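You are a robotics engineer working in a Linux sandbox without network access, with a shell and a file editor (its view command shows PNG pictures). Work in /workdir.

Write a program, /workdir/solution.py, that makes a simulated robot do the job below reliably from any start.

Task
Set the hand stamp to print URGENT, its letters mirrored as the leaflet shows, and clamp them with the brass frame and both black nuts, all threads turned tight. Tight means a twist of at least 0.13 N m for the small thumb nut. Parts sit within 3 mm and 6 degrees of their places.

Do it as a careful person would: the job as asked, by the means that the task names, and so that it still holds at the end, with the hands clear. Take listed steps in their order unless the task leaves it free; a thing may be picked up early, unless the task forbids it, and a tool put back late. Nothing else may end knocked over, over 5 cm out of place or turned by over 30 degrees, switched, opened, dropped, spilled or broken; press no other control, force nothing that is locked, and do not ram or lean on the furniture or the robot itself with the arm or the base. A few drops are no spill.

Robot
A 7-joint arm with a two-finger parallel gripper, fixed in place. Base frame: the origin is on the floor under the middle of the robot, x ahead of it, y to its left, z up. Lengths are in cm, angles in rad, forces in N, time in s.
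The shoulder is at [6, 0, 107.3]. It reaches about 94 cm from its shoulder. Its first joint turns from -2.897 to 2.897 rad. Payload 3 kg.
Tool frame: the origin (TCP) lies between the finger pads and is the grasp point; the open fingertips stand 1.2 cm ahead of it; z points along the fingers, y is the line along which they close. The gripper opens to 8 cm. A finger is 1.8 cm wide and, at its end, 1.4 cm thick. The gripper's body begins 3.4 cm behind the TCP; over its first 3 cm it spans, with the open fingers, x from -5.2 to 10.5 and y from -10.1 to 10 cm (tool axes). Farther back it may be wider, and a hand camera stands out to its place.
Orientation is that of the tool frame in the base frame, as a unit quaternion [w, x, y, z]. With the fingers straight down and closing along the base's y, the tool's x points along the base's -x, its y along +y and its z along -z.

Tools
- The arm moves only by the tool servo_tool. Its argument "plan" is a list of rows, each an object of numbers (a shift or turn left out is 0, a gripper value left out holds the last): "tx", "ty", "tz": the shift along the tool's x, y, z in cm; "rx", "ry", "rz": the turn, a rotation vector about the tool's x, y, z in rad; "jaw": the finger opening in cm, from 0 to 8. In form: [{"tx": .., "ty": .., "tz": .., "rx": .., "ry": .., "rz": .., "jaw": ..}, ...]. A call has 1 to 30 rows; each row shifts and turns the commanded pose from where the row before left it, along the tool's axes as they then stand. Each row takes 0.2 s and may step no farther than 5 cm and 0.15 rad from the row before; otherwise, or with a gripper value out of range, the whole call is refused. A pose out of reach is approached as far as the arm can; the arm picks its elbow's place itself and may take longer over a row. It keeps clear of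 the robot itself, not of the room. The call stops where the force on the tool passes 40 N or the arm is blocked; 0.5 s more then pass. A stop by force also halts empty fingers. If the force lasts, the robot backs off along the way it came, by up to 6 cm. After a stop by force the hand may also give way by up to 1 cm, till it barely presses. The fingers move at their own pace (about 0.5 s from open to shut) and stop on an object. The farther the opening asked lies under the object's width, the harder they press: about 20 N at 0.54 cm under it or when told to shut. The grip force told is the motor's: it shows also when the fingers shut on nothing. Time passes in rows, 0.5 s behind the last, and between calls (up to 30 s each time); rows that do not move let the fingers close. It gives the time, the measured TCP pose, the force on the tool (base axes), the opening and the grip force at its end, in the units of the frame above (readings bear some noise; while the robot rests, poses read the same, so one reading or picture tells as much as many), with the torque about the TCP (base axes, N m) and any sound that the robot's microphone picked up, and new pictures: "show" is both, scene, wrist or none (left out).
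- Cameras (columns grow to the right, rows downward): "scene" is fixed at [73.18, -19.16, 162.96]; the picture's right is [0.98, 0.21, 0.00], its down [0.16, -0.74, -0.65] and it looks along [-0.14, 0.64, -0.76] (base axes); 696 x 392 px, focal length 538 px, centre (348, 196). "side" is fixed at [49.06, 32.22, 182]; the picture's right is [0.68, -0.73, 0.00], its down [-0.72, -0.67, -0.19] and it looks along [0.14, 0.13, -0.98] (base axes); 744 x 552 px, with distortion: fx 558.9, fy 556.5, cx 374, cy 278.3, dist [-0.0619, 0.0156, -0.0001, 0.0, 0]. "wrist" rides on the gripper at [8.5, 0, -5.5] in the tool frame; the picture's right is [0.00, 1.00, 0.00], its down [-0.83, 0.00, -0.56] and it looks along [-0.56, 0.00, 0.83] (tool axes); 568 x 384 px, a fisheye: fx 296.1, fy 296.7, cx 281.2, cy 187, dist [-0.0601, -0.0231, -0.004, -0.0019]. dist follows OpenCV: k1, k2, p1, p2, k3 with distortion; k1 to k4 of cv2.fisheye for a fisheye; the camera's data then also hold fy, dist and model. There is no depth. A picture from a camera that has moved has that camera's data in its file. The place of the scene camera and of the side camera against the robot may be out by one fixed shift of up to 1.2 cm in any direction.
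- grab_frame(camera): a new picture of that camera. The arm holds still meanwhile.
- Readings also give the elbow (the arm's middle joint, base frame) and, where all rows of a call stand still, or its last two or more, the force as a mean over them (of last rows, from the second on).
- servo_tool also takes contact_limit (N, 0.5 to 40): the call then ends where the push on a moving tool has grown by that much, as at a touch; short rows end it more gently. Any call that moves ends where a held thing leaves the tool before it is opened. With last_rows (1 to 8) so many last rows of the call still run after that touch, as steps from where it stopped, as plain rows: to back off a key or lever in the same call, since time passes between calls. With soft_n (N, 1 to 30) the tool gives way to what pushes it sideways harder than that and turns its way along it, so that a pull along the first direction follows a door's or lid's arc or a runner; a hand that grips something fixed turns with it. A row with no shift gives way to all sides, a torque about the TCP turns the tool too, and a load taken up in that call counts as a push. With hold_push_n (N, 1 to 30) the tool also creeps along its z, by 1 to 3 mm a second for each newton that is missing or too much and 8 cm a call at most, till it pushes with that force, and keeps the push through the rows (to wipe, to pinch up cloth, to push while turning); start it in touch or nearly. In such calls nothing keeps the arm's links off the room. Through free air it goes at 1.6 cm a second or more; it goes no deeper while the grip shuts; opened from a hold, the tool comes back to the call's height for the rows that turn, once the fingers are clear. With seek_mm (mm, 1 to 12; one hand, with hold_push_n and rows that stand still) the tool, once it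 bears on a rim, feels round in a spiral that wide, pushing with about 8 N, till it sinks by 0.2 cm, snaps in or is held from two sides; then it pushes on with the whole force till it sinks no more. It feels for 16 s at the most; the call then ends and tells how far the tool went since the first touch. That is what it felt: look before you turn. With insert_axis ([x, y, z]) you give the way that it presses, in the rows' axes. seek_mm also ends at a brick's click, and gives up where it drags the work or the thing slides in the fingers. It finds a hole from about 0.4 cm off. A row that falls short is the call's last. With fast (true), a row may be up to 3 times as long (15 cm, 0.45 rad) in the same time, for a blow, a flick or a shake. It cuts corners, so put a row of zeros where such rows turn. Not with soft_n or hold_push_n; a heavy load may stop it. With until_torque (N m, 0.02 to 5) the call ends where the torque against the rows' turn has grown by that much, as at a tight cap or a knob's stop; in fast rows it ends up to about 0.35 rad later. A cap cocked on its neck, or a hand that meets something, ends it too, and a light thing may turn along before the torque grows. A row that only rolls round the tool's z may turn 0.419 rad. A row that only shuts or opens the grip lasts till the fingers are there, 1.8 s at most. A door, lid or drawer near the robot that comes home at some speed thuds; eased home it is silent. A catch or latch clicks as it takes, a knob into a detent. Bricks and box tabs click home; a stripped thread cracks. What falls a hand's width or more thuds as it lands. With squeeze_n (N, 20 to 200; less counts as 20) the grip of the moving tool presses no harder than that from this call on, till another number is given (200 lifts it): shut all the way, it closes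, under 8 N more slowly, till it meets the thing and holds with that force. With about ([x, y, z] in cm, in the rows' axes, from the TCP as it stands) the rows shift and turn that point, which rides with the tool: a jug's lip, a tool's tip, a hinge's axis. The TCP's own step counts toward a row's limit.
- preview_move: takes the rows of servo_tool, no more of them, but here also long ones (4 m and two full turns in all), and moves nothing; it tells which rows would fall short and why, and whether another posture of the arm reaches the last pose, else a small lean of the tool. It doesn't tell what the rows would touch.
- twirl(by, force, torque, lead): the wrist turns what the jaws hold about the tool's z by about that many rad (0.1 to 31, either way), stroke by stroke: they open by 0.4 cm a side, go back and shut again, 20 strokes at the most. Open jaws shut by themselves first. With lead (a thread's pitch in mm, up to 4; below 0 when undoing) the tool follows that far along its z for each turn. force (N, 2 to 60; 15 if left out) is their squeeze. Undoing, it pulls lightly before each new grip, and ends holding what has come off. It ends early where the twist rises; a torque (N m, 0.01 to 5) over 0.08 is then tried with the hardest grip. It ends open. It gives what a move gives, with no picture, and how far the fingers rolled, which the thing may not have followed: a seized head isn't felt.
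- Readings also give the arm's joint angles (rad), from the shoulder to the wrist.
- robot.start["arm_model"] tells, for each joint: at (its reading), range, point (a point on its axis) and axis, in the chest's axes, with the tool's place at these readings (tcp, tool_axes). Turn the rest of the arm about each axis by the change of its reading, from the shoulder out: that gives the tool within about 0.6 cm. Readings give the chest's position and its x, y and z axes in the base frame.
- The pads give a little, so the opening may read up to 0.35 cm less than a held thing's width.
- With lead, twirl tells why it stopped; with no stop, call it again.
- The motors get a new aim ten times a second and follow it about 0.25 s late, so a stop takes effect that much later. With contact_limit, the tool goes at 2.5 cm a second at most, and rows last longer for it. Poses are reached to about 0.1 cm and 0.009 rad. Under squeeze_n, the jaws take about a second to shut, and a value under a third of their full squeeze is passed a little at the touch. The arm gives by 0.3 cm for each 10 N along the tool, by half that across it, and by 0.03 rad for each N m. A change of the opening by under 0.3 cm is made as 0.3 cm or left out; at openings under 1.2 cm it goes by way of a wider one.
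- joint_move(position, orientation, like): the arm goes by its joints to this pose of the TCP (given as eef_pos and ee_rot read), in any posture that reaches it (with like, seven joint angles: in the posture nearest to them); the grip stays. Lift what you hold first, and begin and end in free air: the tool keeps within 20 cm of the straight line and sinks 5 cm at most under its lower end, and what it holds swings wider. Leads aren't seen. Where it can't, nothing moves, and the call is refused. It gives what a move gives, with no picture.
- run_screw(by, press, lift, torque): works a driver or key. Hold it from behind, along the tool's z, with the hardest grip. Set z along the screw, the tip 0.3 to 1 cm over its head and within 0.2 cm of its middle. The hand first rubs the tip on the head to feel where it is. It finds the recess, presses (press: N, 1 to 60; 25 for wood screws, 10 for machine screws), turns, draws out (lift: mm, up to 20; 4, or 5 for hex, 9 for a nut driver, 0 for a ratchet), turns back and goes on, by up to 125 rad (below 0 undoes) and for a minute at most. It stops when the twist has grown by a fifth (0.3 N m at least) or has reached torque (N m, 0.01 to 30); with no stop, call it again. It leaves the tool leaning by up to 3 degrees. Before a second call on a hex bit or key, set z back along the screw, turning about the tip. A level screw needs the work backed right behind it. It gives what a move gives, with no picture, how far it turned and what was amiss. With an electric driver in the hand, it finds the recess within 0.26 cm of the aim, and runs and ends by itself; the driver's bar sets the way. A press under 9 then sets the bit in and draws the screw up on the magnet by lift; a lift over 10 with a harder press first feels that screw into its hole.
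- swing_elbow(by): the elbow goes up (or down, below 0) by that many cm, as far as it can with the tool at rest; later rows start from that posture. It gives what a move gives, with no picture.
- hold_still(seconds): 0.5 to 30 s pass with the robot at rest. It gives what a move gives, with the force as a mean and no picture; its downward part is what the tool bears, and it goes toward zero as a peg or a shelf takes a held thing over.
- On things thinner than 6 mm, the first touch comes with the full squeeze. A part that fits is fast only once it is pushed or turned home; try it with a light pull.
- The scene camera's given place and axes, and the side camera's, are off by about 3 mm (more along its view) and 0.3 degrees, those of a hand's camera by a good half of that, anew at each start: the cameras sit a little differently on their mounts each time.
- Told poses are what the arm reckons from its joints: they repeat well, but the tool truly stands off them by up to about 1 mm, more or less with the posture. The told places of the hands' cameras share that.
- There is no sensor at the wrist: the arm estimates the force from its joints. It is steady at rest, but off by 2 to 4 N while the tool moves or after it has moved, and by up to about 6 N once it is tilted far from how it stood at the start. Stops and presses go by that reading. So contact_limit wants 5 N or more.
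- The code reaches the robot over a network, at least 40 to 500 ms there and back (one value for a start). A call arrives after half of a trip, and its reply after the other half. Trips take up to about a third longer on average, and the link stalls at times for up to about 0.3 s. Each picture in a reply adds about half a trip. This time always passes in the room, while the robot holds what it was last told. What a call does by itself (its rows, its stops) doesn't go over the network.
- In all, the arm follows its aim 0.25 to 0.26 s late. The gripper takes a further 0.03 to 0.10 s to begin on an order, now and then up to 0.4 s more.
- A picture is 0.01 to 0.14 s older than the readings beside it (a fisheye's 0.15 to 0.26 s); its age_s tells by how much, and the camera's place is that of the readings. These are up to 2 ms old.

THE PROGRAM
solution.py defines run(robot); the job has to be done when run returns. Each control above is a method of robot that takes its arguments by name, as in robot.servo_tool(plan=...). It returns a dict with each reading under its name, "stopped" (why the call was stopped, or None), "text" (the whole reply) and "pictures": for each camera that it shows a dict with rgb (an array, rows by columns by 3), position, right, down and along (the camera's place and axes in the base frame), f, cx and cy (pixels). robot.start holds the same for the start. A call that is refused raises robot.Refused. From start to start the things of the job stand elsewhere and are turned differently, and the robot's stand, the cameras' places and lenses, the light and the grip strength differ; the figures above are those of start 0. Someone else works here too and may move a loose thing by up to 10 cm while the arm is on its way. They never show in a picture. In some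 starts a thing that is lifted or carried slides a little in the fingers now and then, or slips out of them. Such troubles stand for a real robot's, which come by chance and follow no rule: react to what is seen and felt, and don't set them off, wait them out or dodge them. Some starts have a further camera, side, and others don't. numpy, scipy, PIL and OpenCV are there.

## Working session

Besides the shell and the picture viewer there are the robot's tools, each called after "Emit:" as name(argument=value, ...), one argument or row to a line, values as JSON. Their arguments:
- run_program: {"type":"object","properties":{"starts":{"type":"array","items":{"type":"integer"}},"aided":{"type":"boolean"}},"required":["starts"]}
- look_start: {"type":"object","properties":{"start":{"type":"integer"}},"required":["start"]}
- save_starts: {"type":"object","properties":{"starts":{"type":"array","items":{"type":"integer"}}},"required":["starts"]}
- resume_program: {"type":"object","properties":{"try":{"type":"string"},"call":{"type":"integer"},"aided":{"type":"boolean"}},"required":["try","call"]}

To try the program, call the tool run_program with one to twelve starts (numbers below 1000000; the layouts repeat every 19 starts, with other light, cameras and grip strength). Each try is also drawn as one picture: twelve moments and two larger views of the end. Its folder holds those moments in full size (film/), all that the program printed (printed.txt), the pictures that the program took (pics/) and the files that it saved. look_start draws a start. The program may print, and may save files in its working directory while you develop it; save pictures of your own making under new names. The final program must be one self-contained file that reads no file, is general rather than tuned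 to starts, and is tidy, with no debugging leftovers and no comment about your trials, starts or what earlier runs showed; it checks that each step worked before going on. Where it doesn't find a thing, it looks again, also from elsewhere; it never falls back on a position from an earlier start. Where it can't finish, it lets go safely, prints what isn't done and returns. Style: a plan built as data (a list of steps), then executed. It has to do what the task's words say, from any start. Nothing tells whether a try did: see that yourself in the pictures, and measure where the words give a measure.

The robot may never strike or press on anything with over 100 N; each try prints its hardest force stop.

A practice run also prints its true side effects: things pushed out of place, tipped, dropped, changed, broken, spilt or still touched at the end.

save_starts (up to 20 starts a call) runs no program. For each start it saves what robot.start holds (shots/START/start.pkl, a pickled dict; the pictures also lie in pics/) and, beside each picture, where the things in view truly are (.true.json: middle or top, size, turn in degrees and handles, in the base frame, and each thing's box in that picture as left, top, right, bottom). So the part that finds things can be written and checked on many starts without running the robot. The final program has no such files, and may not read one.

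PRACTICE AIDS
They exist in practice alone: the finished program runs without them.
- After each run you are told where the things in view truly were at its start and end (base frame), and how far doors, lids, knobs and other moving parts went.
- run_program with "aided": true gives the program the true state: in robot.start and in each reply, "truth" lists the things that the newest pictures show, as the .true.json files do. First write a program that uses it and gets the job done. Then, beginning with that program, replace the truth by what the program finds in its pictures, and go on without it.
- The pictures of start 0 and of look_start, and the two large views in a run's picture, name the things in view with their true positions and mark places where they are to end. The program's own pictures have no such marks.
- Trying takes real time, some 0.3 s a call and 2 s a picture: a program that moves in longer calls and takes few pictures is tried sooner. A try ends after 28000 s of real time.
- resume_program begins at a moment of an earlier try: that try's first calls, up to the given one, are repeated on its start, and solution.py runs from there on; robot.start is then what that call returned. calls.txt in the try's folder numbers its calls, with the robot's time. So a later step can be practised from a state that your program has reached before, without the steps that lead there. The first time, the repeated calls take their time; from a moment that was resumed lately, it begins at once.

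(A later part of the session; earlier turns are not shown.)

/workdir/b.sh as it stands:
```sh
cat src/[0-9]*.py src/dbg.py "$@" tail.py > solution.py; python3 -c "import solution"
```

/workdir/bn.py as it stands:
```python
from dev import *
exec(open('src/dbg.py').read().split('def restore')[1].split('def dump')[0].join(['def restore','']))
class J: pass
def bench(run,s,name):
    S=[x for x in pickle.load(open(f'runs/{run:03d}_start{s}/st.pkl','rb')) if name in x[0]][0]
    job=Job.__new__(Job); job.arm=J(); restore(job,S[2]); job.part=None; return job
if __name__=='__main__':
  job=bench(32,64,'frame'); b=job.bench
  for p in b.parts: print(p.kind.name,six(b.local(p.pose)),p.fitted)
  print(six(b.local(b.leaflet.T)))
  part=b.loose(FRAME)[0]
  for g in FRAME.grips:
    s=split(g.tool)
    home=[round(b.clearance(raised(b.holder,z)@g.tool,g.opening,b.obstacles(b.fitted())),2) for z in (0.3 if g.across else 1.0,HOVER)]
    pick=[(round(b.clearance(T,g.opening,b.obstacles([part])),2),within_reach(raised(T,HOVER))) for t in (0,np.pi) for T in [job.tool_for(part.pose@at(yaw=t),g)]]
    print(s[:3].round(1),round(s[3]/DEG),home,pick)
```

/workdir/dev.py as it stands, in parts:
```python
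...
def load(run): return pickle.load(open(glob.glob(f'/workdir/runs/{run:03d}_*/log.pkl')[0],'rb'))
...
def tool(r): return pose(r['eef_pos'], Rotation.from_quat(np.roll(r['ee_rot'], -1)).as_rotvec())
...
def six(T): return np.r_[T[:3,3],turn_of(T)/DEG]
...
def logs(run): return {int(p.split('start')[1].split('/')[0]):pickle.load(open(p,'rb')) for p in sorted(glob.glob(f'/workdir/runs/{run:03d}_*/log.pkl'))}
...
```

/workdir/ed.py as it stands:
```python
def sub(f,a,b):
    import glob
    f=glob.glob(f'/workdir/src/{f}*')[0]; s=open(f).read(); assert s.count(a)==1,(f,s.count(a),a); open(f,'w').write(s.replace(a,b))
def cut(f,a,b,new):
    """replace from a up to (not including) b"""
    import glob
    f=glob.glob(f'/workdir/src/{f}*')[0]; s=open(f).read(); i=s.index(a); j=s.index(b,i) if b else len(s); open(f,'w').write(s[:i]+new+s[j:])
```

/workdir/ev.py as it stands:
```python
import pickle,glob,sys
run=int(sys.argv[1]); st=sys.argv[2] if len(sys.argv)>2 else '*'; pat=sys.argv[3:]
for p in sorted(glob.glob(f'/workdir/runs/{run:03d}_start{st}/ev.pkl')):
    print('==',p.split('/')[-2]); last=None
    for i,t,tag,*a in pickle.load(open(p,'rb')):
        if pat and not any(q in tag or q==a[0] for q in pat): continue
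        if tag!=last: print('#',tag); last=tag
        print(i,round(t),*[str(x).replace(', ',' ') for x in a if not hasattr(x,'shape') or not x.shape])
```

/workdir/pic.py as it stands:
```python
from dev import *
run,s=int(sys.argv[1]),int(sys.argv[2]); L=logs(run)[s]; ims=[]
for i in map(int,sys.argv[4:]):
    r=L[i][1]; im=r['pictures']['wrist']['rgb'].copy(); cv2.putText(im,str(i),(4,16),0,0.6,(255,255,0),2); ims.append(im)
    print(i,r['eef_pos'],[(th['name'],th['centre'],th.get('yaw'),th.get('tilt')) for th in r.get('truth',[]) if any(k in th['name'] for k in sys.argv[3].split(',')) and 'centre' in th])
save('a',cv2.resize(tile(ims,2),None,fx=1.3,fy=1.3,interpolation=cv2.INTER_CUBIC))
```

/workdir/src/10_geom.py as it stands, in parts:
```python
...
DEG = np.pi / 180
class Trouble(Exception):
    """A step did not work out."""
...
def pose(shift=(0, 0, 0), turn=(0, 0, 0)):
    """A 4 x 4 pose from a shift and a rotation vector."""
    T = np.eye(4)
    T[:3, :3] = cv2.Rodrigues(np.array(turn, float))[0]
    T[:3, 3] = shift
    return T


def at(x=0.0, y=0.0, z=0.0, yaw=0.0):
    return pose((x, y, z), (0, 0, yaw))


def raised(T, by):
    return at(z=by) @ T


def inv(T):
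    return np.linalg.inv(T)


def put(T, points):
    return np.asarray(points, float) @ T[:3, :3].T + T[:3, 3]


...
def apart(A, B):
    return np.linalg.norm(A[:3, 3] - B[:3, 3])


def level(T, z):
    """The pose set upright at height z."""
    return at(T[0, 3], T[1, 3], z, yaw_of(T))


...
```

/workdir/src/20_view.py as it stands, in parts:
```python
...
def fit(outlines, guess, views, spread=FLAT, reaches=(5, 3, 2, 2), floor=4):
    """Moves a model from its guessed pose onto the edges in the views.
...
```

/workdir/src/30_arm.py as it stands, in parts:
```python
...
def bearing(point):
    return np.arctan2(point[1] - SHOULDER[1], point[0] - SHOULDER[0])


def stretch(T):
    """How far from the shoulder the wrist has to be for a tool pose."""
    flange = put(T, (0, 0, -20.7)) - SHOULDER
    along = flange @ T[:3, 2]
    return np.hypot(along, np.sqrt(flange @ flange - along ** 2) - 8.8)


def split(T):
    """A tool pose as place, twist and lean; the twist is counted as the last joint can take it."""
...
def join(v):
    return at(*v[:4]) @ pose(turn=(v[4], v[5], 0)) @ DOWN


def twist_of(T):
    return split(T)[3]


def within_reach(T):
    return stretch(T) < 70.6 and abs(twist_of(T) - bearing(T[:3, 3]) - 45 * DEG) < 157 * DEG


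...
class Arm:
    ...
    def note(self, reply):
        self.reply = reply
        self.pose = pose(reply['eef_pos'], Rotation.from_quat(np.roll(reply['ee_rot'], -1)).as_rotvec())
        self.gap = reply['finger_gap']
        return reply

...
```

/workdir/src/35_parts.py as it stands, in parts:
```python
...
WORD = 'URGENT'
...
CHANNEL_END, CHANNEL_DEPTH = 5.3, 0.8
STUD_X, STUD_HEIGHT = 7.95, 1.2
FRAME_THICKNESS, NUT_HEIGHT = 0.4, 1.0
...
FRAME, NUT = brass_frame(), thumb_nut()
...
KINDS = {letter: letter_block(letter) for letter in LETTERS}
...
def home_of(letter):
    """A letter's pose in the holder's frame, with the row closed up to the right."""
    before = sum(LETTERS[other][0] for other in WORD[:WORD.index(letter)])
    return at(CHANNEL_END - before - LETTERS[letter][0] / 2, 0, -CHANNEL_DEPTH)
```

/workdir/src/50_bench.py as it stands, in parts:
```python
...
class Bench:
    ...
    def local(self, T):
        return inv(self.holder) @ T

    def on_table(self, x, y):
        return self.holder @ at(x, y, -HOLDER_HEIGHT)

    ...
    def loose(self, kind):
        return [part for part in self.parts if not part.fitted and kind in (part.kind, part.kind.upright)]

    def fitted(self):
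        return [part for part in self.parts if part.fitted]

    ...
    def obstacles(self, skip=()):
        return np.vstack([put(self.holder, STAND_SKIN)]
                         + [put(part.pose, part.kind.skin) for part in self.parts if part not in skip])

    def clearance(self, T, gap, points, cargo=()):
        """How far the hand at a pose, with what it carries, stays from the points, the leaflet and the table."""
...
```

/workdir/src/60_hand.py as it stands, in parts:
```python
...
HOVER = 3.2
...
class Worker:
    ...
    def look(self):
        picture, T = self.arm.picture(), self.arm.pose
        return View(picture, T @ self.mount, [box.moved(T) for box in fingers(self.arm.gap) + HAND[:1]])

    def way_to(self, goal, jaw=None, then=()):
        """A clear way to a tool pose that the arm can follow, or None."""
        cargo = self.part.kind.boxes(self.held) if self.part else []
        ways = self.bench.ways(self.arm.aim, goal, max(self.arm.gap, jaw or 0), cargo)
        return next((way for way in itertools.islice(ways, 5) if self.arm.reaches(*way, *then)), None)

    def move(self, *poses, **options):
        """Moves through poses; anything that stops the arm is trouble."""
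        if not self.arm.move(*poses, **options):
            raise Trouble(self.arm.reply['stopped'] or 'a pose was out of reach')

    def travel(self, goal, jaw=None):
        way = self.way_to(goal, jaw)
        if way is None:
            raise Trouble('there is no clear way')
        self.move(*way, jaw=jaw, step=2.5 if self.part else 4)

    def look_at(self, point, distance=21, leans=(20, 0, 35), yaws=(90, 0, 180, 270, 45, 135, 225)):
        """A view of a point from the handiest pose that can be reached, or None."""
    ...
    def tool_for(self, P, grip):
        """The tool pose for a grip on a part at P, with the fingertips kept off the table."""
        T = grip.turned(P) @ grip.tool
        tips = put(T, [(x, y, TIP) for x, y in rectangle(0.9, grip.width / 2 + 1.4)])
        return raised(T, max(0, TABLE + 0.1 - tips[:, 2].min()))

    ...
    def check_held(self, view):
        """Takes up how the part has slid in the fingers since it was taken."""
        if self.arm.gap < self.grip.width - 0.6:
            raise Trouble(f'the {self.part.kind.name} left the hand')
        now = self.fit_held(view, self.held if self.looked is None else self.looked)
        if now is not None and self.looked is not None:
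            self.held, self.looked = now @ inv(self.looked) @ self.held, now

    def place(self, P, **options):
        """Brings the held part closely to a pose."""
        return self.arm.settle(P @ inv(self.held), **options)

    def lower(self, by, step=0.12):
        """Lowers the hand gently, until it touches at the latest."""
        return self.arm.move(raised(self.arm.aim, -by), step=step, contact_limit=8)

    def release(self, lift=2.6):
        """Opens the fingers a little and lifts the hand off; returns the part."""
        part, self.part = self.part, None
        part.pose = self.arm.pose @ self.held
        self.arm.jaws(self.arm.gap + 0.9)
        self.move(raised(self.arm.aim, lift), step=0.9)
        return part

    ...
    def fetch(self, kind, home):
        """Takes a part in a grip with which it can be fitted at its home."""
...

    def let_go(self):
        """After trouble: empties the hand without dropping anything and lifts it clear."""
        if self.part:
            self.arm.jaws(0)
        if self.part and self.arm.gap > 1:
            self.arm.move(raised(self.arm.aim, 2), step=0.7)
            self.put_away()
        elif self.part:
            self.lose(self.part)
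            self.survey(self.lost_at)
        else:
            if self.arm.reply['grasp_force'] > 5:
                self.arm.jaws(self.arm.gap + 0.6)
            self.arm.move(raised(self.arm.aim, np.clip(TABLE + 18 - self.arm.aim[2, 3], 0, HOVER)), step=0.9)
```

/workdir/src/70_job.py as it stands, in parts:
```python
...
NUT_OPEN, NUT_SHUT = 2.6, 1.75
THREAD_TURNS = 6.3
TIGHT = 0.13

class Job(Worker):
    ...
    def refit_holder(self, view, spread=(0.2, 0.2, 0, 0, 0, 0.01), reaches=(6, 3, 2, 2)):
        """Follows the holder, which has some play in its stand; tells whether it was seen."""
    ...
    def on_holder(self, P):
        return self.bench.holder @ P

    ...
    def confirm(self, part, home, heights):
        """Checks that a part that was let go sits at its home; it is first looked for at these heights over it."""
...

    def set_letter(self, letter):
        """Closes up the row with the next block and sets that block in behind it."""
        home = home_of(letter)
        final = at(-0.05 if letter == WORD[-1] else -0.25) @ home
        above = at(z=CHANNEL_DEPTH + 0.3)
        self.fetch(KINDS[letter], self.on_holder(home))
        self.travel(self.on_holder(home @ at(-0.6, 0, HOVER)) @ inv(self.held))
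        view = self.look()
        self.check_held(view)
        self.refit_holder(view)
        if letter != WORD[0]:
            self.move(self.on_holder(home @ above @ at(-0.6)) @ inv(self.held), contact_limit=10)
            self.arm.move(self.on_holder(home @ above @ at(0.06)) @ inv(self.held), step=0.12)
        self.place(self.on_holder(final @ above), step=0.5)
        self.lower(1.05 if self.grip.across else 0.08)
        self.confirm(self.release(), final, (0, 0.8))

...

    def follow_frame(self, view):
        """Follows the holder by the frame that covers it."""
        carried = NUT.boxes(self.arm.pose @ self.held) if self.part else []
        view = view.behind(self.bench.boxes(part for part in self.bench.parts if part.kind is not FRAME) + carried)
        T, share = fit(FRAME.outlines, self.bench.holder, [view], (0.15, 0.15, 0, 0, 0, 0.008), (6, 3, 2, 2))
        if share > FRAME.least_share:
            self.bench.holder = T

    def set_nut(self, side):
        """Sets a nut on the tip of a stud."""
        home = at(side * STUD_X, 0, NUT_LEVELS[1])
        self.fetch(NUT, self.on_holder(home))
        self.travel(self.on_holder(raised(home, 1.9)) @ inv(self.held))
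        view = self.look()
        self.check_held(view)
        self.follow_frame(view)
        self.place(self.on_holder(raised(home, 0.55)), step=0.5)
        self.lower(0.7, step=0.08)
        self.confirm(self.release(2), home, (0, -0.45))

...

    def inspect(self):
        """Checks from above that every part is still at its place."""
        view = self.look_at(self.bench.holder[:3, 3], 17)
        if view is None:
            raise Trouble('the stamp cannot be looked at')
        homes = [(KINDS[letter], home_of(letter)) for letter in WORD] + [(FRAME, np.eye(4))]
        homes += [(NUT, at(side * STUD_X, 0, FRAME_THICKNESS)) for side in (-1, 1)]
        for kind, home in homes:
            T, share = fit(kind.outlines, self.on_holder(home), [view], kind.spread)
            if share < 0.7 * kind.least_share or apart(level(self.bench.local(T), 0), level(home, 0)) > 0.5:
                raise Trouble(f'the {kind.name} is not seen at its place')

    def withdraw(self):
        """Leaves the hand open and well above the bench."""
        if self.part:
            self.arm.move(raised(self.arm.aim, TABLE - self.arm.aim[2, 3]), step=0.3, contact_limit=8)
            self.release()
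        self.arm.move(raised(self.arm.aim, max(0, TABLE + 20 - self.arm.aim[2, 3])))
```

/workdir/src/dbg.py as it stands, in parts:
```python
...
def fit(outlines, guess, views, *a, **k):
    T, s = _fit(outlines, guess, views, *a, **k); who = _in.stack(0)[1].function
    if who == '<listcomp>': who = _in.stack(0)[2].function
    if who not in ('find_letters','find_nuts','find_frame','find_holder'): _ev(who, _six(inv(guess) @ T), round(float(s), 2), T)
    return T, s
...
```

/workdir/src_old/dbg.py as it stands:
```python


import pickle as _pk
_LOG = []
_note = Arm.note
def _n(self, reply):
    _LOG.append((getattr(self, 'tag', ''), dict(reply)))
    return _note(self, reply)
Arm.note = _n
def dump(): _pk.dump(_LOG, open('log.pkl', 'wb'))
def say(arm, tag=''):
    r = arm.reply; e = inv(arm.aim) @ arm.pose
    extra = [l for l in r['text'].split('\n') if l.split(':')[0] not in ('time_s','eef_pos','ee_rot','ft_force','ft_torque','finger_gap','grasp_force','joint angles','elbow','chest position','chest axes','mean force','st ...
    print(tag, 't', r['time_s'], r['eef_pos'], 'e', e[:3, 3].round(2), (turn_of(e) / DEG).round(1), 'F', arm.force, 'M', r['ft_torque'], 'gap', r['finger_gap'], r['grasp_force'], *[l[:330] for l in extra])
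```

```bash
cd /workdir && cat > t.py <<'E'
from dev import *
np.set_printoptions(precision=2)
A=logs(33)
for s,idx in ((64,range(139,146)),(63,range(90,96)),(74,range(250,259))):
    for i in idx:
        r=A[s][i][1]; T=tool(r); k=[k for k in r if 'joint' in k][0]
        print(s,i,r['eef_pos'],np.array(r[k]),round(stretch(T),1),round((twist_of(T)-bearing(T[:3,3]))/DEG-45),r['finger_gap'],r['ft_force'],[l for l in r['text'].split('\n') if 'reach' in l or 'stopped' in l])
E
python3 t.py; python3 pic.py 33 64 'nut' 277 285 287 292
```

```text
64 139 [60.93, 32.82, 78.82] [ 0.80  0.90 -0.26  1.44 -0.04  1.21 -0.55] 63.7 -8 3.84 [0.4, -0.5, -1.6] []
64 140 [38.47, 42.85, 80.07] [ 1.06  0.53 -0.28  2.15 -1.96 -0.08 -0.99] 39.0 121 3.84 [1.1, 0.1, -1.2] []
64 141 [46.17, 51.98, 86.27] [ 1.28  0.85 -0.61  1.45 -2.40 -0.57 -0.39] 49.1 128 3.84 [-0.7, -0.3, -1.5] []
64 142 [46.15, 51.98, 86.27] [ 1.28  0.85 -0.61  1.45 -2.40 -0.57 -0.40] 49.1 128 3.84 [-0.7, -0.3, -1.6] []
64 143 [47.66, 53.33, 86.19] [ 1.09  0.88 -0.29  1.27 -2.86 -0.57 -0.05] 51.0 129 3.84 [-0.2, -0.4, -1.4] ['out of reach, approached as far as the arm can: row 2 (row 2: joint 5, 6 at its end (1 is at the shoulder); short by 0.5 cm and 0.0 rad)']
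64 144 [47.67, 53.4, 86.27] [ 1.09  0.88 -0.29  1.27 -2.85 -0.57 -0.05] 51.1 129 3.84 [-0.4, 0.0, -1.3] []
64 145 [47.48, 53.31, 87.58] [ 1.10  0.85 -0.30  1.29 -2.86 -0.58 -0.05] 50.6 128 3.84 [0.9, -0.2, -1.6] ['out of reach, approached as far as the arm can: row 3 (row 3: joint 5, 6 at its end (1 is at the shoulder); short by 0.8 cm and 0.017 rad)']
63 90 [64.5, 29.17, 79.12] [ 0.84  0.74 -0.46  1.94 -1.21  0.08 -1.25] 50.1 101 1.9 [1.5, 0.9, -0.7] []
63 91 [56.09, 55.91, 87.77] [ 0.95  1.04 -0.25  0.92 -2.87 -0.57 -0.07] 56.4 132 1.89 [1.4, 0.9, -0.8] []
63 92 [56.06, 55.91, 87.74] [ 0.95  1.04 -0.25  0.92 -2.87 -0.57 -0.07] 56.4 132 1.89 [1.5, 0.8, -0.8] []
63 93 [56.06, 55.91, 87.75] [ 0.95  1.04 -0.25  0.92 -2.87 -0.57 -0.07] 56.4 132 1.89 [1.5, 0.9, -0.7] ['out of reach, approached as far as the arm can: row 1 (row 1: joint 5, 6 at its end (1 is at the shoulder); short by 2.0 cm and 0.0 rad)']
63 94 [56.06, 55.91, 87.75] [ 0.95  1.04 -0.25  0.92 -2.87 -0.57 -0.07] 56.4 132 1.89 [1.4, 0.8, -0.8] []
63 95 [56.04, 55.8, 88.55] [ 0.96  1.03 -0.25  0.93 -2.87 -0.58 -0.07] 56.2 132 1.89 [0.4, 0.2, 0.5] ['out of reach, approached as far as the arm can: row 2 (row 2: joint 5, 6 at its end (1 is at the shoulder); short by 0.5 cm and 0.0 rad)']
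74 250 [81.81, 44.63, 84.46] [ 0.61  1.24 -0.10  0.86 -0.81  0.55 -1.85] 70.2 100 2.63 [-0.8, 0.1, -0.6] []
74 251 [81.83, 44.6, 84.4] [ 0.61  1.24 -0.10  0.87 -0.80  0.54 -1.84] 70.1 99 2.56 [0.5, 0.7, -2.1] []
74 252 [81.8, 44.55, 84.38] [ 0.62  1.24 -0.10  0.87 -0.80  0.53 -1.84] 70.1 99 2.63 [-0.4, -0.8, -0.1] []
74 253 [81.81, 44.53, 84.49] [ 0.62  1.23 -0.11  0.88 -0.80  0.53 -1.84] 70.0 100 2.56 [-2.3, -0.5, -1.7] []
74 254 [81.75, 44.59, 84.44] [ 0.62  1.24 -0.11  0.87 -0.79  0.54 -1.84] 70.1 99 2.65 [-0.1, 0.0, -0.4] []
74 255 [82.01, 44.48, 85.3] [ 0.17  1.29  0.56  1.02 -0.79  0.18 -2.99] 68.6 145 1.78 [-0.8, -0.5, -0.3] ['stopped in row 12: the held thing left the tool; the commanded pose is now the measured one']
74 256 [82.05, 44.49, 88.41] [ 0.15  1.23  0.57  1.06 -0.78  0.21 -2.98] 68.1 145 1.78 [-0.7, -1.8, -2.8] []
74 257 [81.87, 44.64, 86.4] [ 0.61  1.20 -0.08  0.89 -0.81  0.56 -1.85] 69.9 99 2.88 [0.9, 1.0, -0.8] []
74 258 [81.86, 44.64, 86.38] [ 0.61  1.20 -0.08  0.89 -0.81  0.56 -1.86] 69.9 100 2.88 [0.9, 0.9, -0.8] []
277 [49.58, 55.6, 86.46] [('small thumb nut', [49.5, 55.6, 85.5], 164.0, 1), ('small thumb nut', [60.8, 44.5, 83.1], -9.0, 0)]
285 [49.57, 55.65, 86.8] [('small thumb nut', [49.7, 55.5, 83.7], 165.0, 38), ('small thumb nut', [60.8, 44.5, 83.1], -9.0, 0)]
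287 [47.11, 58.2, 91.64] [('small thumb nut', [49.7, 55.5, 83.7], 165.0, 38), ('small thumb nut', [60.8, 44.5, 83.1], -9.0, 0)]
292 [49.66, 55.57, 87.74] [('small thumb nut', [49.7, 55.5, 83.7], 165.0, 38), ('small thumb nut', [60.8, 44.5, 83.1], -9.0, 0)]
```

View /workdir/v/a.png

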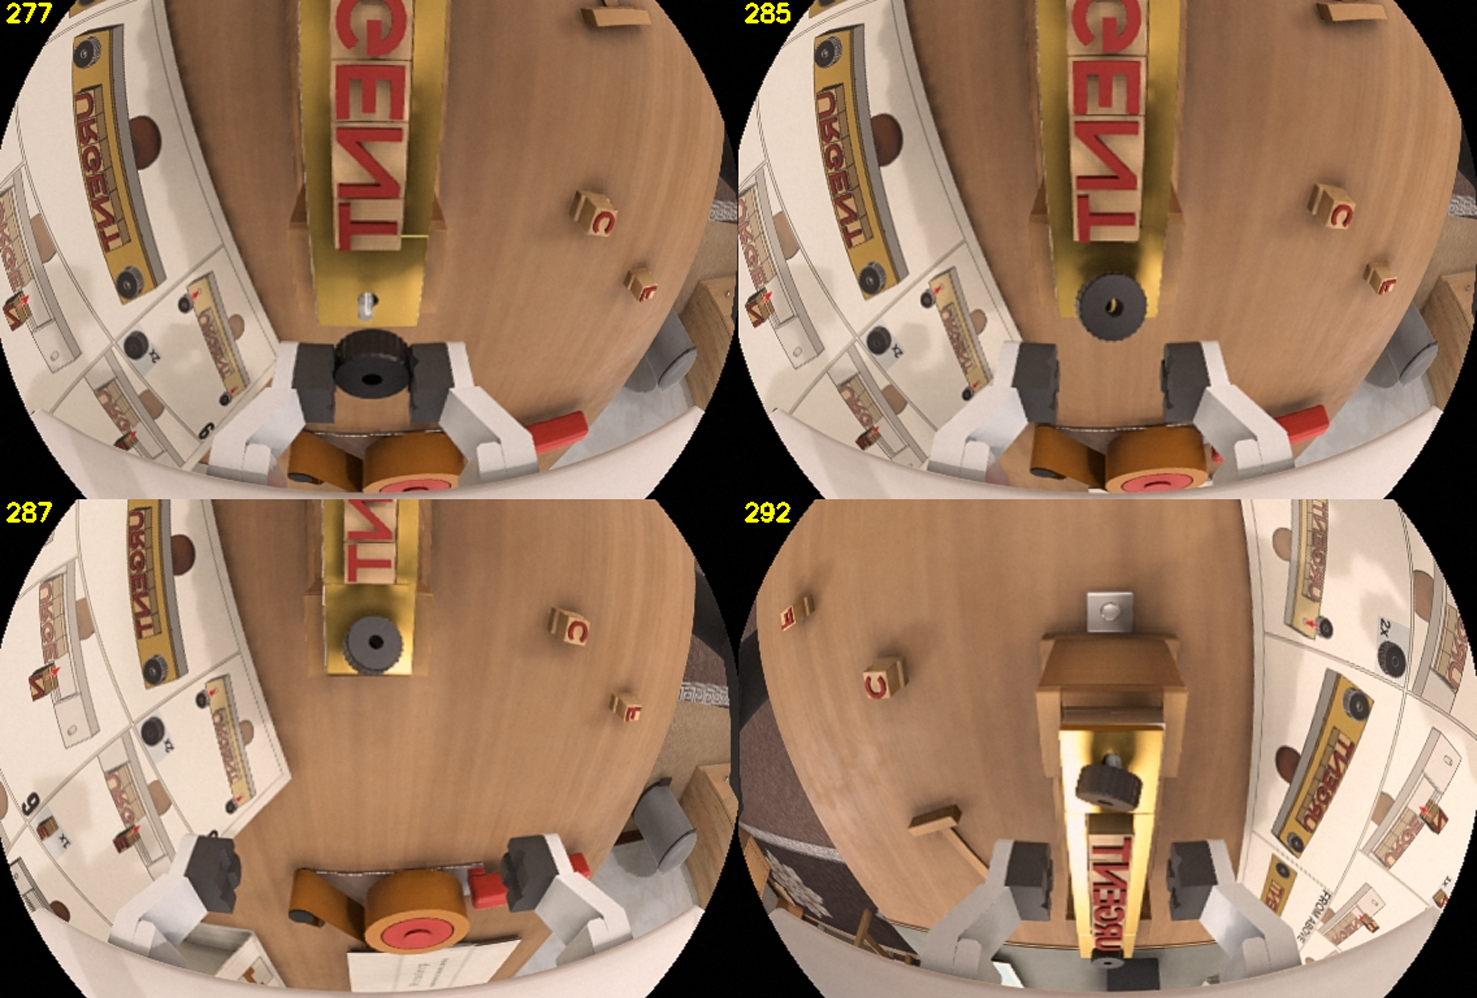

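```bash
cd /workdir && cat > t.py <<'E'
from dev import *
import collections
np.set_printoptions(precision=2)
R=collections.defaultdict(list)
for run in (20,21,22,25,29,31,32,33):
  for s in logs(run):
    E=pickle.load(open(f'runs/{run:03d}_start{s}/ev.pkl','rb')); g=None; stop=None
    for k,(i,t,tag,*a) in enumerate(E):
        if a[0]=='take' and isinstance(a[1],str): g=(a[1] if len(a[1])>1 else 'L',a[2].split('lean')[1].split()[0], 'along' if '90' in a[2] else '')
        if a[0]=='release' and a[1][2]>-3:
            stop=E[k-1][3]=='stop'
            fp=[e[4] for e in E[k+1:k+4] if e[3]=='find_placed']
            R[g].append(f'{a[1][2]:.2f}{"s" if stop else ""}')
for g in sorted(R): print(g,' '.join(R[g]))
print(L if 0 else [k for k in logs(33)[58][0][1]])
E
python3 t.py; python3 ev.py 33 64 'on the left' | tail -22 | cut -c1-150
```

```text
('L', '-0', '') -0.78 -0.70 -0.79 -0.70 -0.76 -0.81 -0.79 -0.73 -0.77 -0.72 -0.81 -0.69 -0.76 -0.77 -0.75 -0.81 -0.73 -0.80 -0.81 -0.80 -0.77 -0.86 -0.81 -0.11s -0.79 -0.75 -0.76 -0.73 -0.80 -0.72 -0.78 -0.78 -0.69 -0.76 -0.75 -0.84 -0.74 -0.78 -0.78 -0.79
('L', '-0', 'along') 0.25 0.24 0.32 0.24
('L', '20', 'along') 0.15 0.27 0.18 0.31 0.22 0.29
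('L', '35', 'along') 0.11 0.18 0.18 0.13 0.18 0.13 0.15 0.32 0.34 0.21 0.19 0.27 0.26 0.19 0.14 0.22 0.14 0.17 0.20 0.29 0.33 0.20 0.24 0.19 0.17 0.30 0.29 0.26 0.20 0.17 0.20 0.17 0.27 0.16
('frame', '-0', '') 1.47s 0.38
('frame', '32', 'along') 1.36 1.39
('frame', '34', 'along') 1.57 1.42 1.50 1.47 1.52 1.81 1.43 1.54
('nut', '-0', '') 0.87 0.83s 0.73 0.63 0.82 0.88 0.81 0.82s 1.17s 0.80
('nut', '25', '') 0.75 0.82 0.75 0.82 0.98 0.74 0.94 0.80 0.82 0.79
('nut', '45', '') 0.73 0.77 0.79 0.77 0.77 0.75
['stopped', 'text', 'time_s', 'eef_pos', 'ee_rot', 'ft_force', 'ft_torque', 'finger_gap', 'grasp_force', 'joint angles', 'elbow', 'chest position', 'chest axes', 'truth', 'pictures', 'arm_model']
303 635 take nut grip x-0.0 yaw0 lean-0 skew0 [-7.71 -0.11 0.85 0.0 0.0 0.44]
304 636 take [0.38 -0.06 0.0 0.0 0.0 0.0] 0.33
304 636 search nut [-7.7 -0.1 0.0]
306 639 match 0.52 nut on its rim [64.46 55.94 74.0 0.0 0.0 72.0]
306 639 match 0.54 nut on its rim [50.51 65.76 74.0 0.0 0.0 54.0]
306 639 match 0.64 nut on its rim [76.85 47.3 74.0 0.0 0.0 54.0]
307 644 take nut grip x-0.0 yaw0 lean-0 skew0 [-7.73 -0.05 0.85 0.0 0.0 0.44]
308 644 take [0.14 -0.07 0.0 0.0 0.0 0.0] 0.31
308 644 search nut [-7.7 -0.1 0.0]
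310 648 match 0.52 nut on its rim [64.82 55.79 74.0 0.0 0.0 54.0]
310 648 match 0.54 nut on its rim [50.84 65.47 74.0 0.0 0.0 54.0]
310 648 match 0.67 nut on its rim [78.02 46.76 74.0 0.0 0.0 108.0]
311 657 take nut grip x0.0 yaw-180 lean-0 skew0 [-7.74 -0.08 0.85 0.0 0.0 0.44]
312 658 take [-0.05 -0.02 0.0 0.0 0.0 0.0] 0.47
315 663 fit_held [-0.01 0.04 0.16 -0.05 0.58 0.0] 0.22
318 667 fit_held [-0.0 -0.01 0.03 0.04 3.88 -0.0] 0.25
318 667 follow_frame [-0.02 0.02 0.0 0.0 0.0 -0.03] 0.83
322 673 release [-7.95 0.01 0.8 -0.15 0.06 0.11] [-0.2 0.1 2.9]
325 677 find_placed [-0.0 -0.01 -0.05 0.0 0.0 -0.0] 0.36
325 677 find_placed [-0.1 -0.06 0.29 0.0 0.0 -0.0] 0.25
327 680 find_placed [0.16 -0.04 -0.16 0.0 0.0 -0.0] 0.58
327 680 find_placed [0.11 -0.04 0.13 0.0 0.0 -0.0] 0.56
```

```bash
cd /workdir && python3 - <<'E'
from ed import *
sub('60',"""    def travel(self, goal, jaw=None):
        way = self.way_to(goal, jaw)
""","""    def travel(self, goal, jaw=None, then=()):
        way = self.way_to(goal, jaw, then)
""")
sub('60',"itertools.islice(ways, 5)","itertools.islice(ways, 7)")
sub('60',"""        if now is not None and self.looked is not None:
            self.held, self.looked""","""        if now is not None and self.part.kind is FRAME:
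            self.held = self.looked = now
        elif now is not None and self.looked is not None:
            self.held, self.looked""")
sub('60','''    def let_go(self):''','''    def unwind(self):
        """Brings back the first posture if the wrist has swung over, which cramps the arm's reach."""
        joints, start = self.arm.reply['joint angles'], self.robot.start
        if abs(joints[4]) > 1.6 and joints[5] < 0.2:
            point = raised(self.bench.on_table(0, -22), 22)[:3, 3]
            self.travel(pose(point - self.arm.aim[:3, 3]) @ self.arm.aim)
            self.arm.note(self.robot.joint_move(position=point.tolist(), orientation=start['ee_rot'], like=start['joint angles']))
            self.arm.aim = self.arm.pose

    def let_go(self):''')
sub('60',"""HOVER)), step=0.9)""","""HOVER)), step=0.9)
            self.unwind()""")
cut('70',"    def set_letter","    def follow_frame",'''    def hover(self, P, home):
        """Carries the held part to a pose by the holder, from which it can go on to its home; returns a view."""
        self.travel(self.on_holder(P) @ inv(self.held), then=[self.on_holder(raised(home, z)) @ inv(self.held) for z in (2.6, 1)])
        view = self.look()
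        self.check_held(view)
        return view

    def sink(self, start, depth, low_end=(0, 0, 0), step=0.12):
        """Lowers the held part from a pose on the holder; where it meets an edge, it is tried a little aside."""
        for x, y in NUDGES:
            self.place(self.on_holder(at(x, y) @ start), step=0.5)
            self.lower(depth, step)
            if put(self.bench.local(self.arm.pose @ self.held), low_end)[2] < put(start, low_end)[2] - depth + 0.32:
                return
            self.move(raised(self.arm.aim, depth), step=0.5)
            self.check_held(self.look())
        raise Trouble(f'the {self.part.kind.name} does not go into its place')

    def set_letter(self, letter):
        """Closes up the row with the next block and sets that block in behind it."""
        home = home_of(letter)
        final = at(-0.05 if letter == WORD[-1] else -0.25) @ home
        above = at(z=CHANNEL_DEPTH + 0.3)
        self.fetch(KINDS[letter], self.on_holder(home))
        self.refit_holder(self.hover(home @ at(-0.6, 0, HOVER), home))
        if letter != WORD[0]:
            self.move(self.on_holder(home @ above @ at(-0.6)) @ inv(self.held), contact_limit=10)
            self.arm.move(self.on_holder(home @ above @ at(0.06)) @ inv(self.held), step=0.12)
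        self.sink(final @ above, 1.05 if self.grip.across else 0.08)
        self.confirm(self.release(), final, (0, 0.8))

    def set_frame(self):
        """Lays the frame over the letters and studs."""
        self.fetch(FRAME, self.bench.holder)
        self.refit_holder(self.hover(at(0, -5, 2.6), np.eye(4)))
        self.move(self.on_holder(at(0, 0, 2.6)) @ inv(self.held), step=1.5)
        self.check_held(self.look())
        if self.grip.across:
            self.sink(at(z=1.9), 1.45)
        else:
            # A finger reaches into the window, so that end stays up while the other goes over its stud.
            end = -np.sign(self.grip.tool[0, 3]) * CHANNEL_END
            self.sink(at(end, 0, 1.75) @ pose(turn=(0, np.sign(end) * 5.5 * DEG, 0)) @ at(-end), 0.85, (end, 0, 0))
        self.confirm(self.release(3.2), np.eye(4), (0, 1.2))

''')
cut('70',"        self.travel(self.on_holder(raised(home, 1.9))","        self.confirm(self.release(2)",'''        self.follow_frame(self.hover(raised(home, 1.9), home))
        self.sink(raised(home, 0.55), 0.68, step=0.08)
''')
sub('70',"THREAD_TURNS = 6.3\n","""NUDGES = ((0, 0), (0, -0.12), (0, 0.12), (-0.1, 0), (0.1, 0), (0, -0.24), (0, 0.24),
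          (-0.15, -0.12), (0.15, 0.12), (-0.15, 0.12), (0.15, -0.12))
THREAD_TURNS = 6.3
""")
cut('70',"    def inspect","    def withdraw",'''    def inspect(self):
        """Checks from above that every part is still at its place."""
        def seen(kind, home):
            T, share = fit(kind.outlines, self.on_holder(home), [view], kind.spread)
            return share > kind.least_share and apart(level(self.bench.local(T), 0), level(home, 0)) < 0.5

        unseen = [(KINDS[letter], home_of(letter)) for letter in WORD] + [(FRAME, np.eye(4))]
        unseen += [(NUT, at(side * STUD_X, 0, FRAME_THICKNESS)) for side in (-1, 1)]
        for x in (0, STUD_X, -STUD_X):
            if unseen and (view := self.look_at(self.on_holder(at(x))[:3, 3], 17)):
                unseen = [entry for entry in unseen if not seen(*entry)]
        if unseen:
            raise Trouble(f'the {unseen[0][0].name} is not seen at its place')

''')
sub('dbg',"""    if who == '<listcomp>'""","""    if who == 'seen': who = 'inspect'
    if who == '<listcomp>'""")
E
sh b.sh
```

```text
(no output)
```

Emit:
run_program(
  starts=[58,59,60,62],
  aided=true,
)

```text
start 58: the program ran to its end; ended at 727 s after 373 calls; force stops 0; side effects: none; picture: runs/034_start58/film.png
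truly, at the start (base frame, cm): letter u block middle [32.4, 51.9, 75.2], turned 103.0 degrees; letter r block middle [54.9, 23.4, 75.2], turned 63.0 degrees; letter g block middle [69.1, 30.1, 75.2], turned -14.0 degrees; letter e block middle [50.2, 28.5, 75.2], turned -24.0 degrees; letter n block middle [48.4, 24.4, 75.2], turned -145.0 degrees; letter t block middle [31.0, 44.8, 75.2], turned -143.0 degrees; brass frame middle [59.6, 29.5, 75.6], turned -34.0 degrees; small thumb nut middle [46.7, 36.7, 74.5], turned -86.0 degrees; small thumb nut middle [41.9, 27.6, 74.5], turned 112.0 degrees; stamp holder middle [58.7, 46.7, 79.5], turned -45.0 degrees; letter c block middle [43.2, 43.1, 75.2], turned -49.0 degrees; letter f block middle [33.8, 41.9, 75.2], turned -39.0 degrees; frame rest middle [59.6, 29.5, 74.7], turned -34.0 degrees
truly, at the end (base frame, cm): letter u block middle [61.8, 43.6, 82.6], turned -45.0 degrees; letter r block middle [60.5, 44.9, 82.6], turned -45.0 degrees; letter g block middle [59.3, 46.1, 82.6], turned -45.0 degrees; letter e block middle [58.1, 47.4, 82.6], turned -45.0 degrees; letter n block middle [56.8, 48.6, 82.6], turned 135.0 degrees; letter t block middle [55.6, 49.9, 82.6], turned -45.0 degrees; brass frame middle [58.7, 46.7, 82.4], turned -45.0 degrees; small thumb nut middle [64.3, 41.0, 83.1], turned -118.0 degrees; small thumb nut middle [53.0, 52.4, 83.1], turned 81.0 degrees; stamp holder middle [58.7, 46.7, 79.5], turned -45.0 degrees; stamp leaflet middle [70.4, 57.4, 87.3], turned -39.0 degrees; frame rest middle [59.6, 29.5, 74.7], turned -34.0 degrees; letter c block middle [43.2, 43.1, 75.2], turned -49.0 degrees; letter f block middle [33.8, 41.9, 75.2], turned -39.0 degrees; sender label middle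 [81.7, 24.0, 80.5], turned 45.0 degrees; green seal middle [85.3, 19.6, 80.6], turned -45.0 degrees
truly, parts that move: white carton right bottom flap turns from 90 (shut) to 0 (open) degrees: -0 at the start, -0 to -0 on the way, -0 at the end; white carton right wall turns from 90 (shut) to 0 (open) degrees: 2 at the start, 2 to 2 on the way, 2 at the end
The nut stands still in the hardest grip and bears about 0.14 N m.
The nut stands still in the hardest grip and bears about 0.16 N m.
The stamp is set to URGENT and clamped.
t 727.4 calls 347 cpu 15

start 59: the program ran to its end; ended at 443 s after 257 calls; force stops 0; side effects: none; picture: runs/034_start59/film.png
truly, at the start (base frame, cm): letter u block middle [9.8, 49.6, 75.2], turned -52.0 degrees; letter r block middle [23.7, 36.6, 75.2], turned -73.0 degrees; letter g block middle [36.5, 50.0, 75.2], turned 35.0 degrees; letter e block middle [20.7, 46.1, 75.2], turned -178.0 degrees; letter n block middle [18.5, 61.9, 75.2], turned -126.0 degrees; letter t block middle [35.8, 34.1, 75.2], turned -145.0 degrees; brass frame middle [38.6, 41.3, 75.6], turned 7.0 degrees; small thumb nut middle [25.4, 52.5, 74.5], turned 33.0 degrees; small thumb nut middle [51.9, 55.9, 74.5], turned 137.0 degrees; stamp holder middle [33.5, 59.5, 79.5], turned 0.0 degrees; frame rest middle [38.6, 41.3, 74.7], turned 7.0 degrees; letter c block middle [25.1, 46.0, 75.2], turned -4.0 degrees; letter f block middle [19.3, 38.5, 75.2], turned 6.0 degrees; sender label middle [65.8, 59.7, 80.5], turned 90.0 degrees
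truly, at the end (base frame, cm): letter u block middle [38.0, 59.5, 82.6], turned 0.0 degrees; letter r block middle [36.2, 59.5, 82.6], turned 0.0 degrees; letter g block middle [34.4, 59.5, 82.6], turned 0.0 degrees; letter e block middle [32.7, 59.5, 82.6], turned 0.0 degrees; letter n block middle [30.9, 59.4, 82.6], turned -180.0 degrees; letter t block middle [29.1, 59.4, 82.6], turned 0.0 degrees; brass frame middle [33.5, 59.5, 82.4], turned 0.0 degrees; small thumb nut middle [25.4, 52.5, 74.5], turned 33.0 degrees; small thumb nut middle [51.9, 55.9, 74.5], turned 137.0 degrees; stamp holder middle [33.6, 59.5, 79.5], turned 0.0 degrees; stamp leaflet middle [32.8, 80.8, 87.3], turned -8.0 degrees; letter c block middle [25.1, 46.0, 75.2], turned -4.0 degrees; frame rest middle [38.6, 41.3, 74.7], turned 7.0 degrees; letter f block middle [19.3, 38.5, 75.2], turned 6.0 degrees; sender label middle [65.8, 59.7, 80.5], turned 90.0 degrees; green seal middle [71.5, 59.1, 80.6], turned 0.0 degrees
truly, parts that move: white carton right bottom flap turns from 90 (shut) to 0 (open) degrees: -0 at the start, -0 to -0 on the way, -0 at the end; white carton right wall turns from 90 (shut) to 0 (open) degrees: 2 at the start, 2 to 2 on the way, 2 at the end; white carton back bottom flap turns from 90 (shut) to 0 (open) degrees: 0 at the start, 0 to 0 on the way, 0 at the end; white carton back wall turns from 90 (shut) to 0 (open) degrees: 178 at the start, 178 to 178 on the way, 178 at the end; kraft envelope blank left flap turns from 180 (shut) to 0 (open) degrees: 21.1 at the start, 21.1 to 21.1 on the way, 21.1 at the end; kraft envelope blank bottom flap turns from 180 (shut) to 0 (open) degrees: 29.5 at the start, 29.5 to 29.5 on the way, 29.5 at the end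; white carton right top flap turns from 90 (shut) to 0 (open) degrees: -0 at the start, -0 to -0 on the way, -0 at the end
set on the right nut: the hand has no room at the nut
set on the right nut: the hand has no room at the nut
set on the right nut: the hand has no room at the nut
set on the right nut: the hand has no room at the nut
set on the right nut: the hand has no room at the nut
Not done: set on the right nut, tighten the right nut, set on the left nut, tighten the left nut, inspect the stamp
t 443.1 calls 215 cpu 34

start 60: the program ran to its end; ended at 844 s after 382 calls; force stops 0; side effects: none; picture: runs/034_start60/film.png
truly, at the start (base frame, cm): letter u block middle [41.9, 26.9, 75.2], turned -97.0 degrees; letter r block middle [48.6, 46.9, 75.2], turned -99.0 degrees; letter g block middle [80.9, 29.7, 75.2], turned 158.0 degrees; letter e block middle [54.9, 33.2, 75.2], turned 152.0 degrees; letter n block middle [51.1, 52.4, 75.2], turned 58.0 degrees; letter t block middle [31.9, 36.2, 75.2], turned 139.0 degrees; brass frame middle [64.2, 19.1, 75.6], turned -74.0 degrees; small thumb nut middle [45.9, 34.1, 74.5], turned 104.0 degrees; small thumb nut middle [56.6, 13.8, 74.5], turned 113.0 degrees; letter f block middle [40.9, 34.8, 75.2], turned -39.0 degrees; letter c block middle [50.3, 36.0, 75.2], turned -49.0 degrees; stamp holder middle [65.8, 39.6, 79.5], turned -45.0 degrees; red tape gun middle [33.6, 59.6, 76.9], turned 55.0 degrees
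truly, at the end (base frame, cm): letter u block middle [68.8, 36.5, 82.6], turned -45.0 degrees; letter r block middle [67.6, 37.7, 82.6], turned -45.0 degrees; letter g block middle [66.4, 39.0, 82.6], turned -45.0 degrees; letter e block middle [65.2, 40.2, 82.6], turned -45.0 degrees; letter n block middle [63.9, 41.5, 82.6], turned 135.0 degrees; letter t block middle [62.7, 42.8, 82.6], turned -45.0 degrees; brass frame middle [65.7, 39.6, 82.4], turned -45.0 degrees; small thumb nut middle [71.4, 33.9, 83.1], turned 73.0 degrees; small thumb nut middle [60.1, 45.3, 83.1], turned 81.0 degrees; stamp holder middle [65.8, 39.6, 79.5], turned -45.0 degrees; letter c block middle [50.3, 36.0, 75.2], turned -49.0 degrees; frame rest middle [64.2, 19.1, 74.7], turned -74.0 degrees; stamp leaflet middle [80.0, 62.7, 87.3], turned -42.0 degrees; letter f block middle [40.9, 34.8, 75.2], turned -39.0 degrees; sender label middle [88.7, 16.9, 80.5], turned 45.0 degrees; green seal middle [92.4, 12.5, 80.6], turned -45.0 degrees
truly, parts that move: white carton right wall turns from 90 (shut) to 0 (open) degrees: 2 at the start, 2 to 2 on the way, 2 at the end; white carton right top flap turns from 90 (shut) to 0 (open) degrees: -0 at the start, -0 to -0 on the way, -0 at the end; white carton right bottom flap turns from 90 (shut) to 0 (open) degrees: -0 at the start, -0 to -0 on the way, -0 at the end
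The nut stands still in the hardest grip and bears about 0.17 N m.
The nut stands still in the hardest grip and bears about 0.13 N m.
The stamp is set to URGENT and clamped.
t 844.3 calls 354 cpu 13

start 62: the program ran to its end; ended at 715 s after 368 calls; force stops 0; side effects: none; picture: runs/034_start62/film.png
truly, at the start (base frame, cm): letter u block middle [64.7, 15.0, 75.2], turned -73.0 degrees; letter r block middle [46.4, 50.4, 75.2], turned 132.0 degrees; letter g block middle [50.2, 24.7, 75.2], turned 88.0 degrees; letter e block middle [33.4, 43.4, 75.2], turned -163.0 degrees; letter n block middle [54.9, 20.3, 75.2], turned -50.0 degrees; letter t block middle [55.6, 37.2, 75.2], turned -57.0 degrees; brass frame middle [64.7, 25.2, 75.6], turned -46.0 degrees; small thumb nut middle [50.1, 36.5, 74.5], turned -84.0 degrees; small thumb nut middle [53.3, 32.0, 74.5], turned 54.0 degrees
truly, at the end (base frame, cm): letter u block middle [65.3, 40.1, 82.6], turned -45.0 degrees; letter r block middle [64.0, 41.4, 82.6], turned -45.0 degrees; letter g block middle [62.7, 42.7, 82.6], turned -45.0 degrees; letter e block middle [61.5, 43.9, 82.6], turned -45.0 degrees; letter n block middle [60.3, 45.1, 82.6], turned -45.0 degrees; letter t block middle [59.1, 46.4, 82.6], turned -45.0 degrees; brass frame middle [62.3, 43.2, 82.4], turned -46.0 degrees; small thumb nut middle [67.8, 37.5, 83.1], turned -99.0 degrees; small thumb nut middle [56.6, 48.9, 83.1], turned 7.0 degrees; stamp holder middle [62.2, 43.2, 79.5], turned -45.0 degrees; letter c block middle [46.7, 39.5, 75.2], turned -49.0 degrees; frame rest middle [64.7, 25.2, 74.7], turned -46.0 degrees; stamp leaflet middle [76.5, 63.4, 87.3], turned -54.0 degrees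; letter f block middle [37.3, 38.3, 75.2], turned -39.0 degrees; sender label middle [85.2, 20.4, 80.5], turned 45.0 degrees; green seal middle [88.8, 16.0, 80.6], turned -45.0 degrees
truly, parts that move: white carton right wall turns from 90 (shut) to 0 (open) degrees: 2 at the start, 2 to 2 on the way, 2 at the end; white carton right bottom flap turns from 90 (shut) to 0 (open) degrees: -0 at the start, -0 to -0 on the way, -0 at the end
The nut stands still in the hardest grip and bears about 0.35 N m.
The nut stands still in the hardest grip and bears about 0.36 N m.
The stamp is set to URGENT and clamped.
t 715.2 calls 342 cpu 12
```

```bash
cd /workdir; python3 ev.py 34 59 'right nut' | cut -c1-150 | head -30; python3 ev.py 34 '*' twist | cut -c1-150 | grep -v '^#'; cat > t.py <<'E'
from bn import *
job=bench(34,59,'right nut'); b=job.bench
for p in b.parts: print(p.kind.name,six(b.local(p.pose)),p.fitted)
print(six(b.local(b.leaflet.T)))
for part in b.loose(NUT):
  print(six(b.local(part.pose)))
  for g in NUT.grips:
    s=split(g.tool)
    home=[[round(float(b.clearance(raised(b.holder@at(x,0,.85),z)@g.tool,g.opening,b.obstacles(b.fitted()))),2) for z in (0.3,HOVER)]+[bool(within_reach(b.holder@at(x,0,.85)@g.tool))] for x in (7.95,-7.95)]
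    pick=[(round(t/DEG),round(float(b.clearance(T,g.opening,b.obstacles([part]))),1)) for t in NUT.turns for T in [job.tool_for(part.pose@at(yaw=t),g)] if within_reach(raised(T,HOVER))]
    print(round(s[3]/DEG),round(s[5]/DEG),home,[p for p in pick if p[1]>0])
E
python3 t.py
```

```text
== 034_start59
# set on the right nut
208 429 shift nut
208 429 TROUBLE the hand has no room at the nut
209 432 shift nut
209 432 TROUBLE the hand has no room at the nut
210 435 shift nut
210 435 TROUBLE the hand has no room at the nut
211 437 shift nut
211 437 TROUBLE the hand has no room at the nut
212 440 shift nut
212 440 TROUBLE the hand has no room at the nut
== 034_start58
200 442 twist 0.17 [2.05 2.11 2.11 2.15 2.11 2.08 2.05 2.05 2.08] 21.9
221 470 twist 0.09 [2.05 2.08 2.11 2.15 2.15 2.11 2.08 2.05 2.08] 22.0
242 496 twist 0.17 [2.05 2.08 2.11 2.11 2.15 2.11 2.08 2.05 2.05] 22.0
297 669 twist 0.13 [2.11 2.11 2.08 2.05 2.08 2.11 2.15 2.15 2.11] 22.3
318 694 twist 0.19 [2.15 2.11 2.08 2.05 2.05 2.11 2.11 2.15 2.11] 22.5
339 719 twist 0.17 [2.15 2.11 2.11 2.05 2.05 2.08 2.11 2.15 2.15] 21.6
== 034_start59
== 034_start60
205 520 twist 0.22 [2.12 2.12 2.12 2.09 2.05 2.05 2.09 2.12 2.12] 20.2
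226 550 twist 0.18 [2.12 2.12 2.12 2.12 2.09 2.05 2.09 2.12 2.12] 20.5
247 581 twist 0.12 [2.12 2.12 2.12 2.12 2.09 2.05 2.09 2.12 2.12] 19.4
304 772 twist 0.15 [2.12 2.12 2.09 2.05 2.09 2.12 2.12 2.12 2.12] 20.3
325 803 twist 0.13 [2.12 2.12 2.09 2.05 2.05 2.09 2.12 2.12 2.12] 20.1
346 833 twist 0.12 [2.12 2.12 2.09 2.05 2.05 2.09 2.12 2.12 2.12] 20.2
== 034_start62
193 430 twist 0.44 [2.02 2.04 2.04 2.04 2.04 2.06 2.08 2.1 2.08] 42.0
214 454 twist 0.32 [2.08 2.08 2.04 2.04 2.04 2.06 2.08 2.1 2.08] 42.2
235 480 twist 0.3 [2.1 2.08 2.04 2.04 2.04 2.04 2.08 2.1 2.08] 42.4
292 654 twist 0.45 [2.04 2.04 2.04 2.04 2.04 2.06 2.08 2.1 2.08] 41.4
313 680 twist 0.32 [2.1 2.08 2.06 2.04 2.04 2.04 2.08 2.08 2.08] 41.9
334 706 twist 0.32 [2.1 2.08 2.06 2.04 2.04 2.04 2.06 2.08 2.08] 41.9
F [-14.255 -20.981  -8.200   0.000   0.000   6.741] False
C [ -8.426 -13.464  -8.200   0.000   0.000  -5.601] False
nut [-8.228 -6.997 -8.200  0.000  0.000 -0.163] False
nut [18.339 -3.624 -8.200  0.000  0.000 -0.163] False
U [ 4.178  0.020 -0.794 -0.378 -0.368  0.209] True
R [ 2.403  0.009 -0.821 -0.136 -0.400  0.372] True
G [ 0.499  0.028 -0.680  0.378 -0.111 -0.132] True
E [-1.129  0.010 -0.863  0.128 -0.025  0.389] True
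N [-2.863 -0.118 -0.801  0.690 -0.364  0.483] True
T [-4.498 -0.018 -0.818 -0.041 -0.449 -0.479] True
rest [  5.017 -18.145  -6.795  -1.137  -0.226   6.559] False
frame [-0.008  0.006  0.020  0.034 -0.124 -0.081] True
[ -1.223  22.061   0.708 -25.945   2.071  -8.972]
[-8.228 -6.997 -8.200  0.000  0.000 -0.163]
0 0 [[1.43, 1.5, True], [1.43, 1.5, True]] []
-270 0 [[1.43, 1.5, True], [1.43, 1.5, True]] []
180 0 [[1.43, 1.5, True], [1.43, 1.5, True]] []
-105 25 [[1.43, 1.5, True], [1.43, 1.5, True]] []
-105 45 [[1.43, 1.5, True], [1.43, 1.5, True]] [(345, 0.1)]
[18.339 -3.624 -8.200  0.000  0.000 -0.163]
0 0 [[1.43, 1.5, True], [1.43, 1.5, True]] [(15, 0.9), (30, 1.0), (105, 0.1), (120, 1.5), (135, 1.5), (150, 1.5), (165, 1.5), (180, 1.5), (195, 1.5), (210, 1.0), (300, 1.5)]
-270 0 [[1.43, 1.5, True], [1.43, 1.5, True]] [(15, 0.1), (30, 1.5), (45, 1.5), (60, 1.5), (75, 1.5), (90, 1.5), (105, 1.5), (120, 1.0), (210, 1.5), (285, 0.9), (300, 1.0)]
180 0 [[1.43, 1.5, True], [1.43, 1.5, True]] [(0, 1.5), (15, 1.5), (30, 1.0), (120, 1.5), (195, 0.9), (210, 1.0), (285, 0.1), (300, 1.5), (315, 1.5), (330, 1.5), (345, 1.5)]
-105 25 [[1.43, 1.5, True], [1.43, 1.5, True]] [(45, 1.5), (60, 1.5), (75, 1.5), (90, 1.5), (105, 1.5), (300, 0.2)]
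-105 45 [[1.43, 1.5, True], [1.43, 1.5, True]] [(45, 0.5), (60, 0.5), (75, 0.5)]
```

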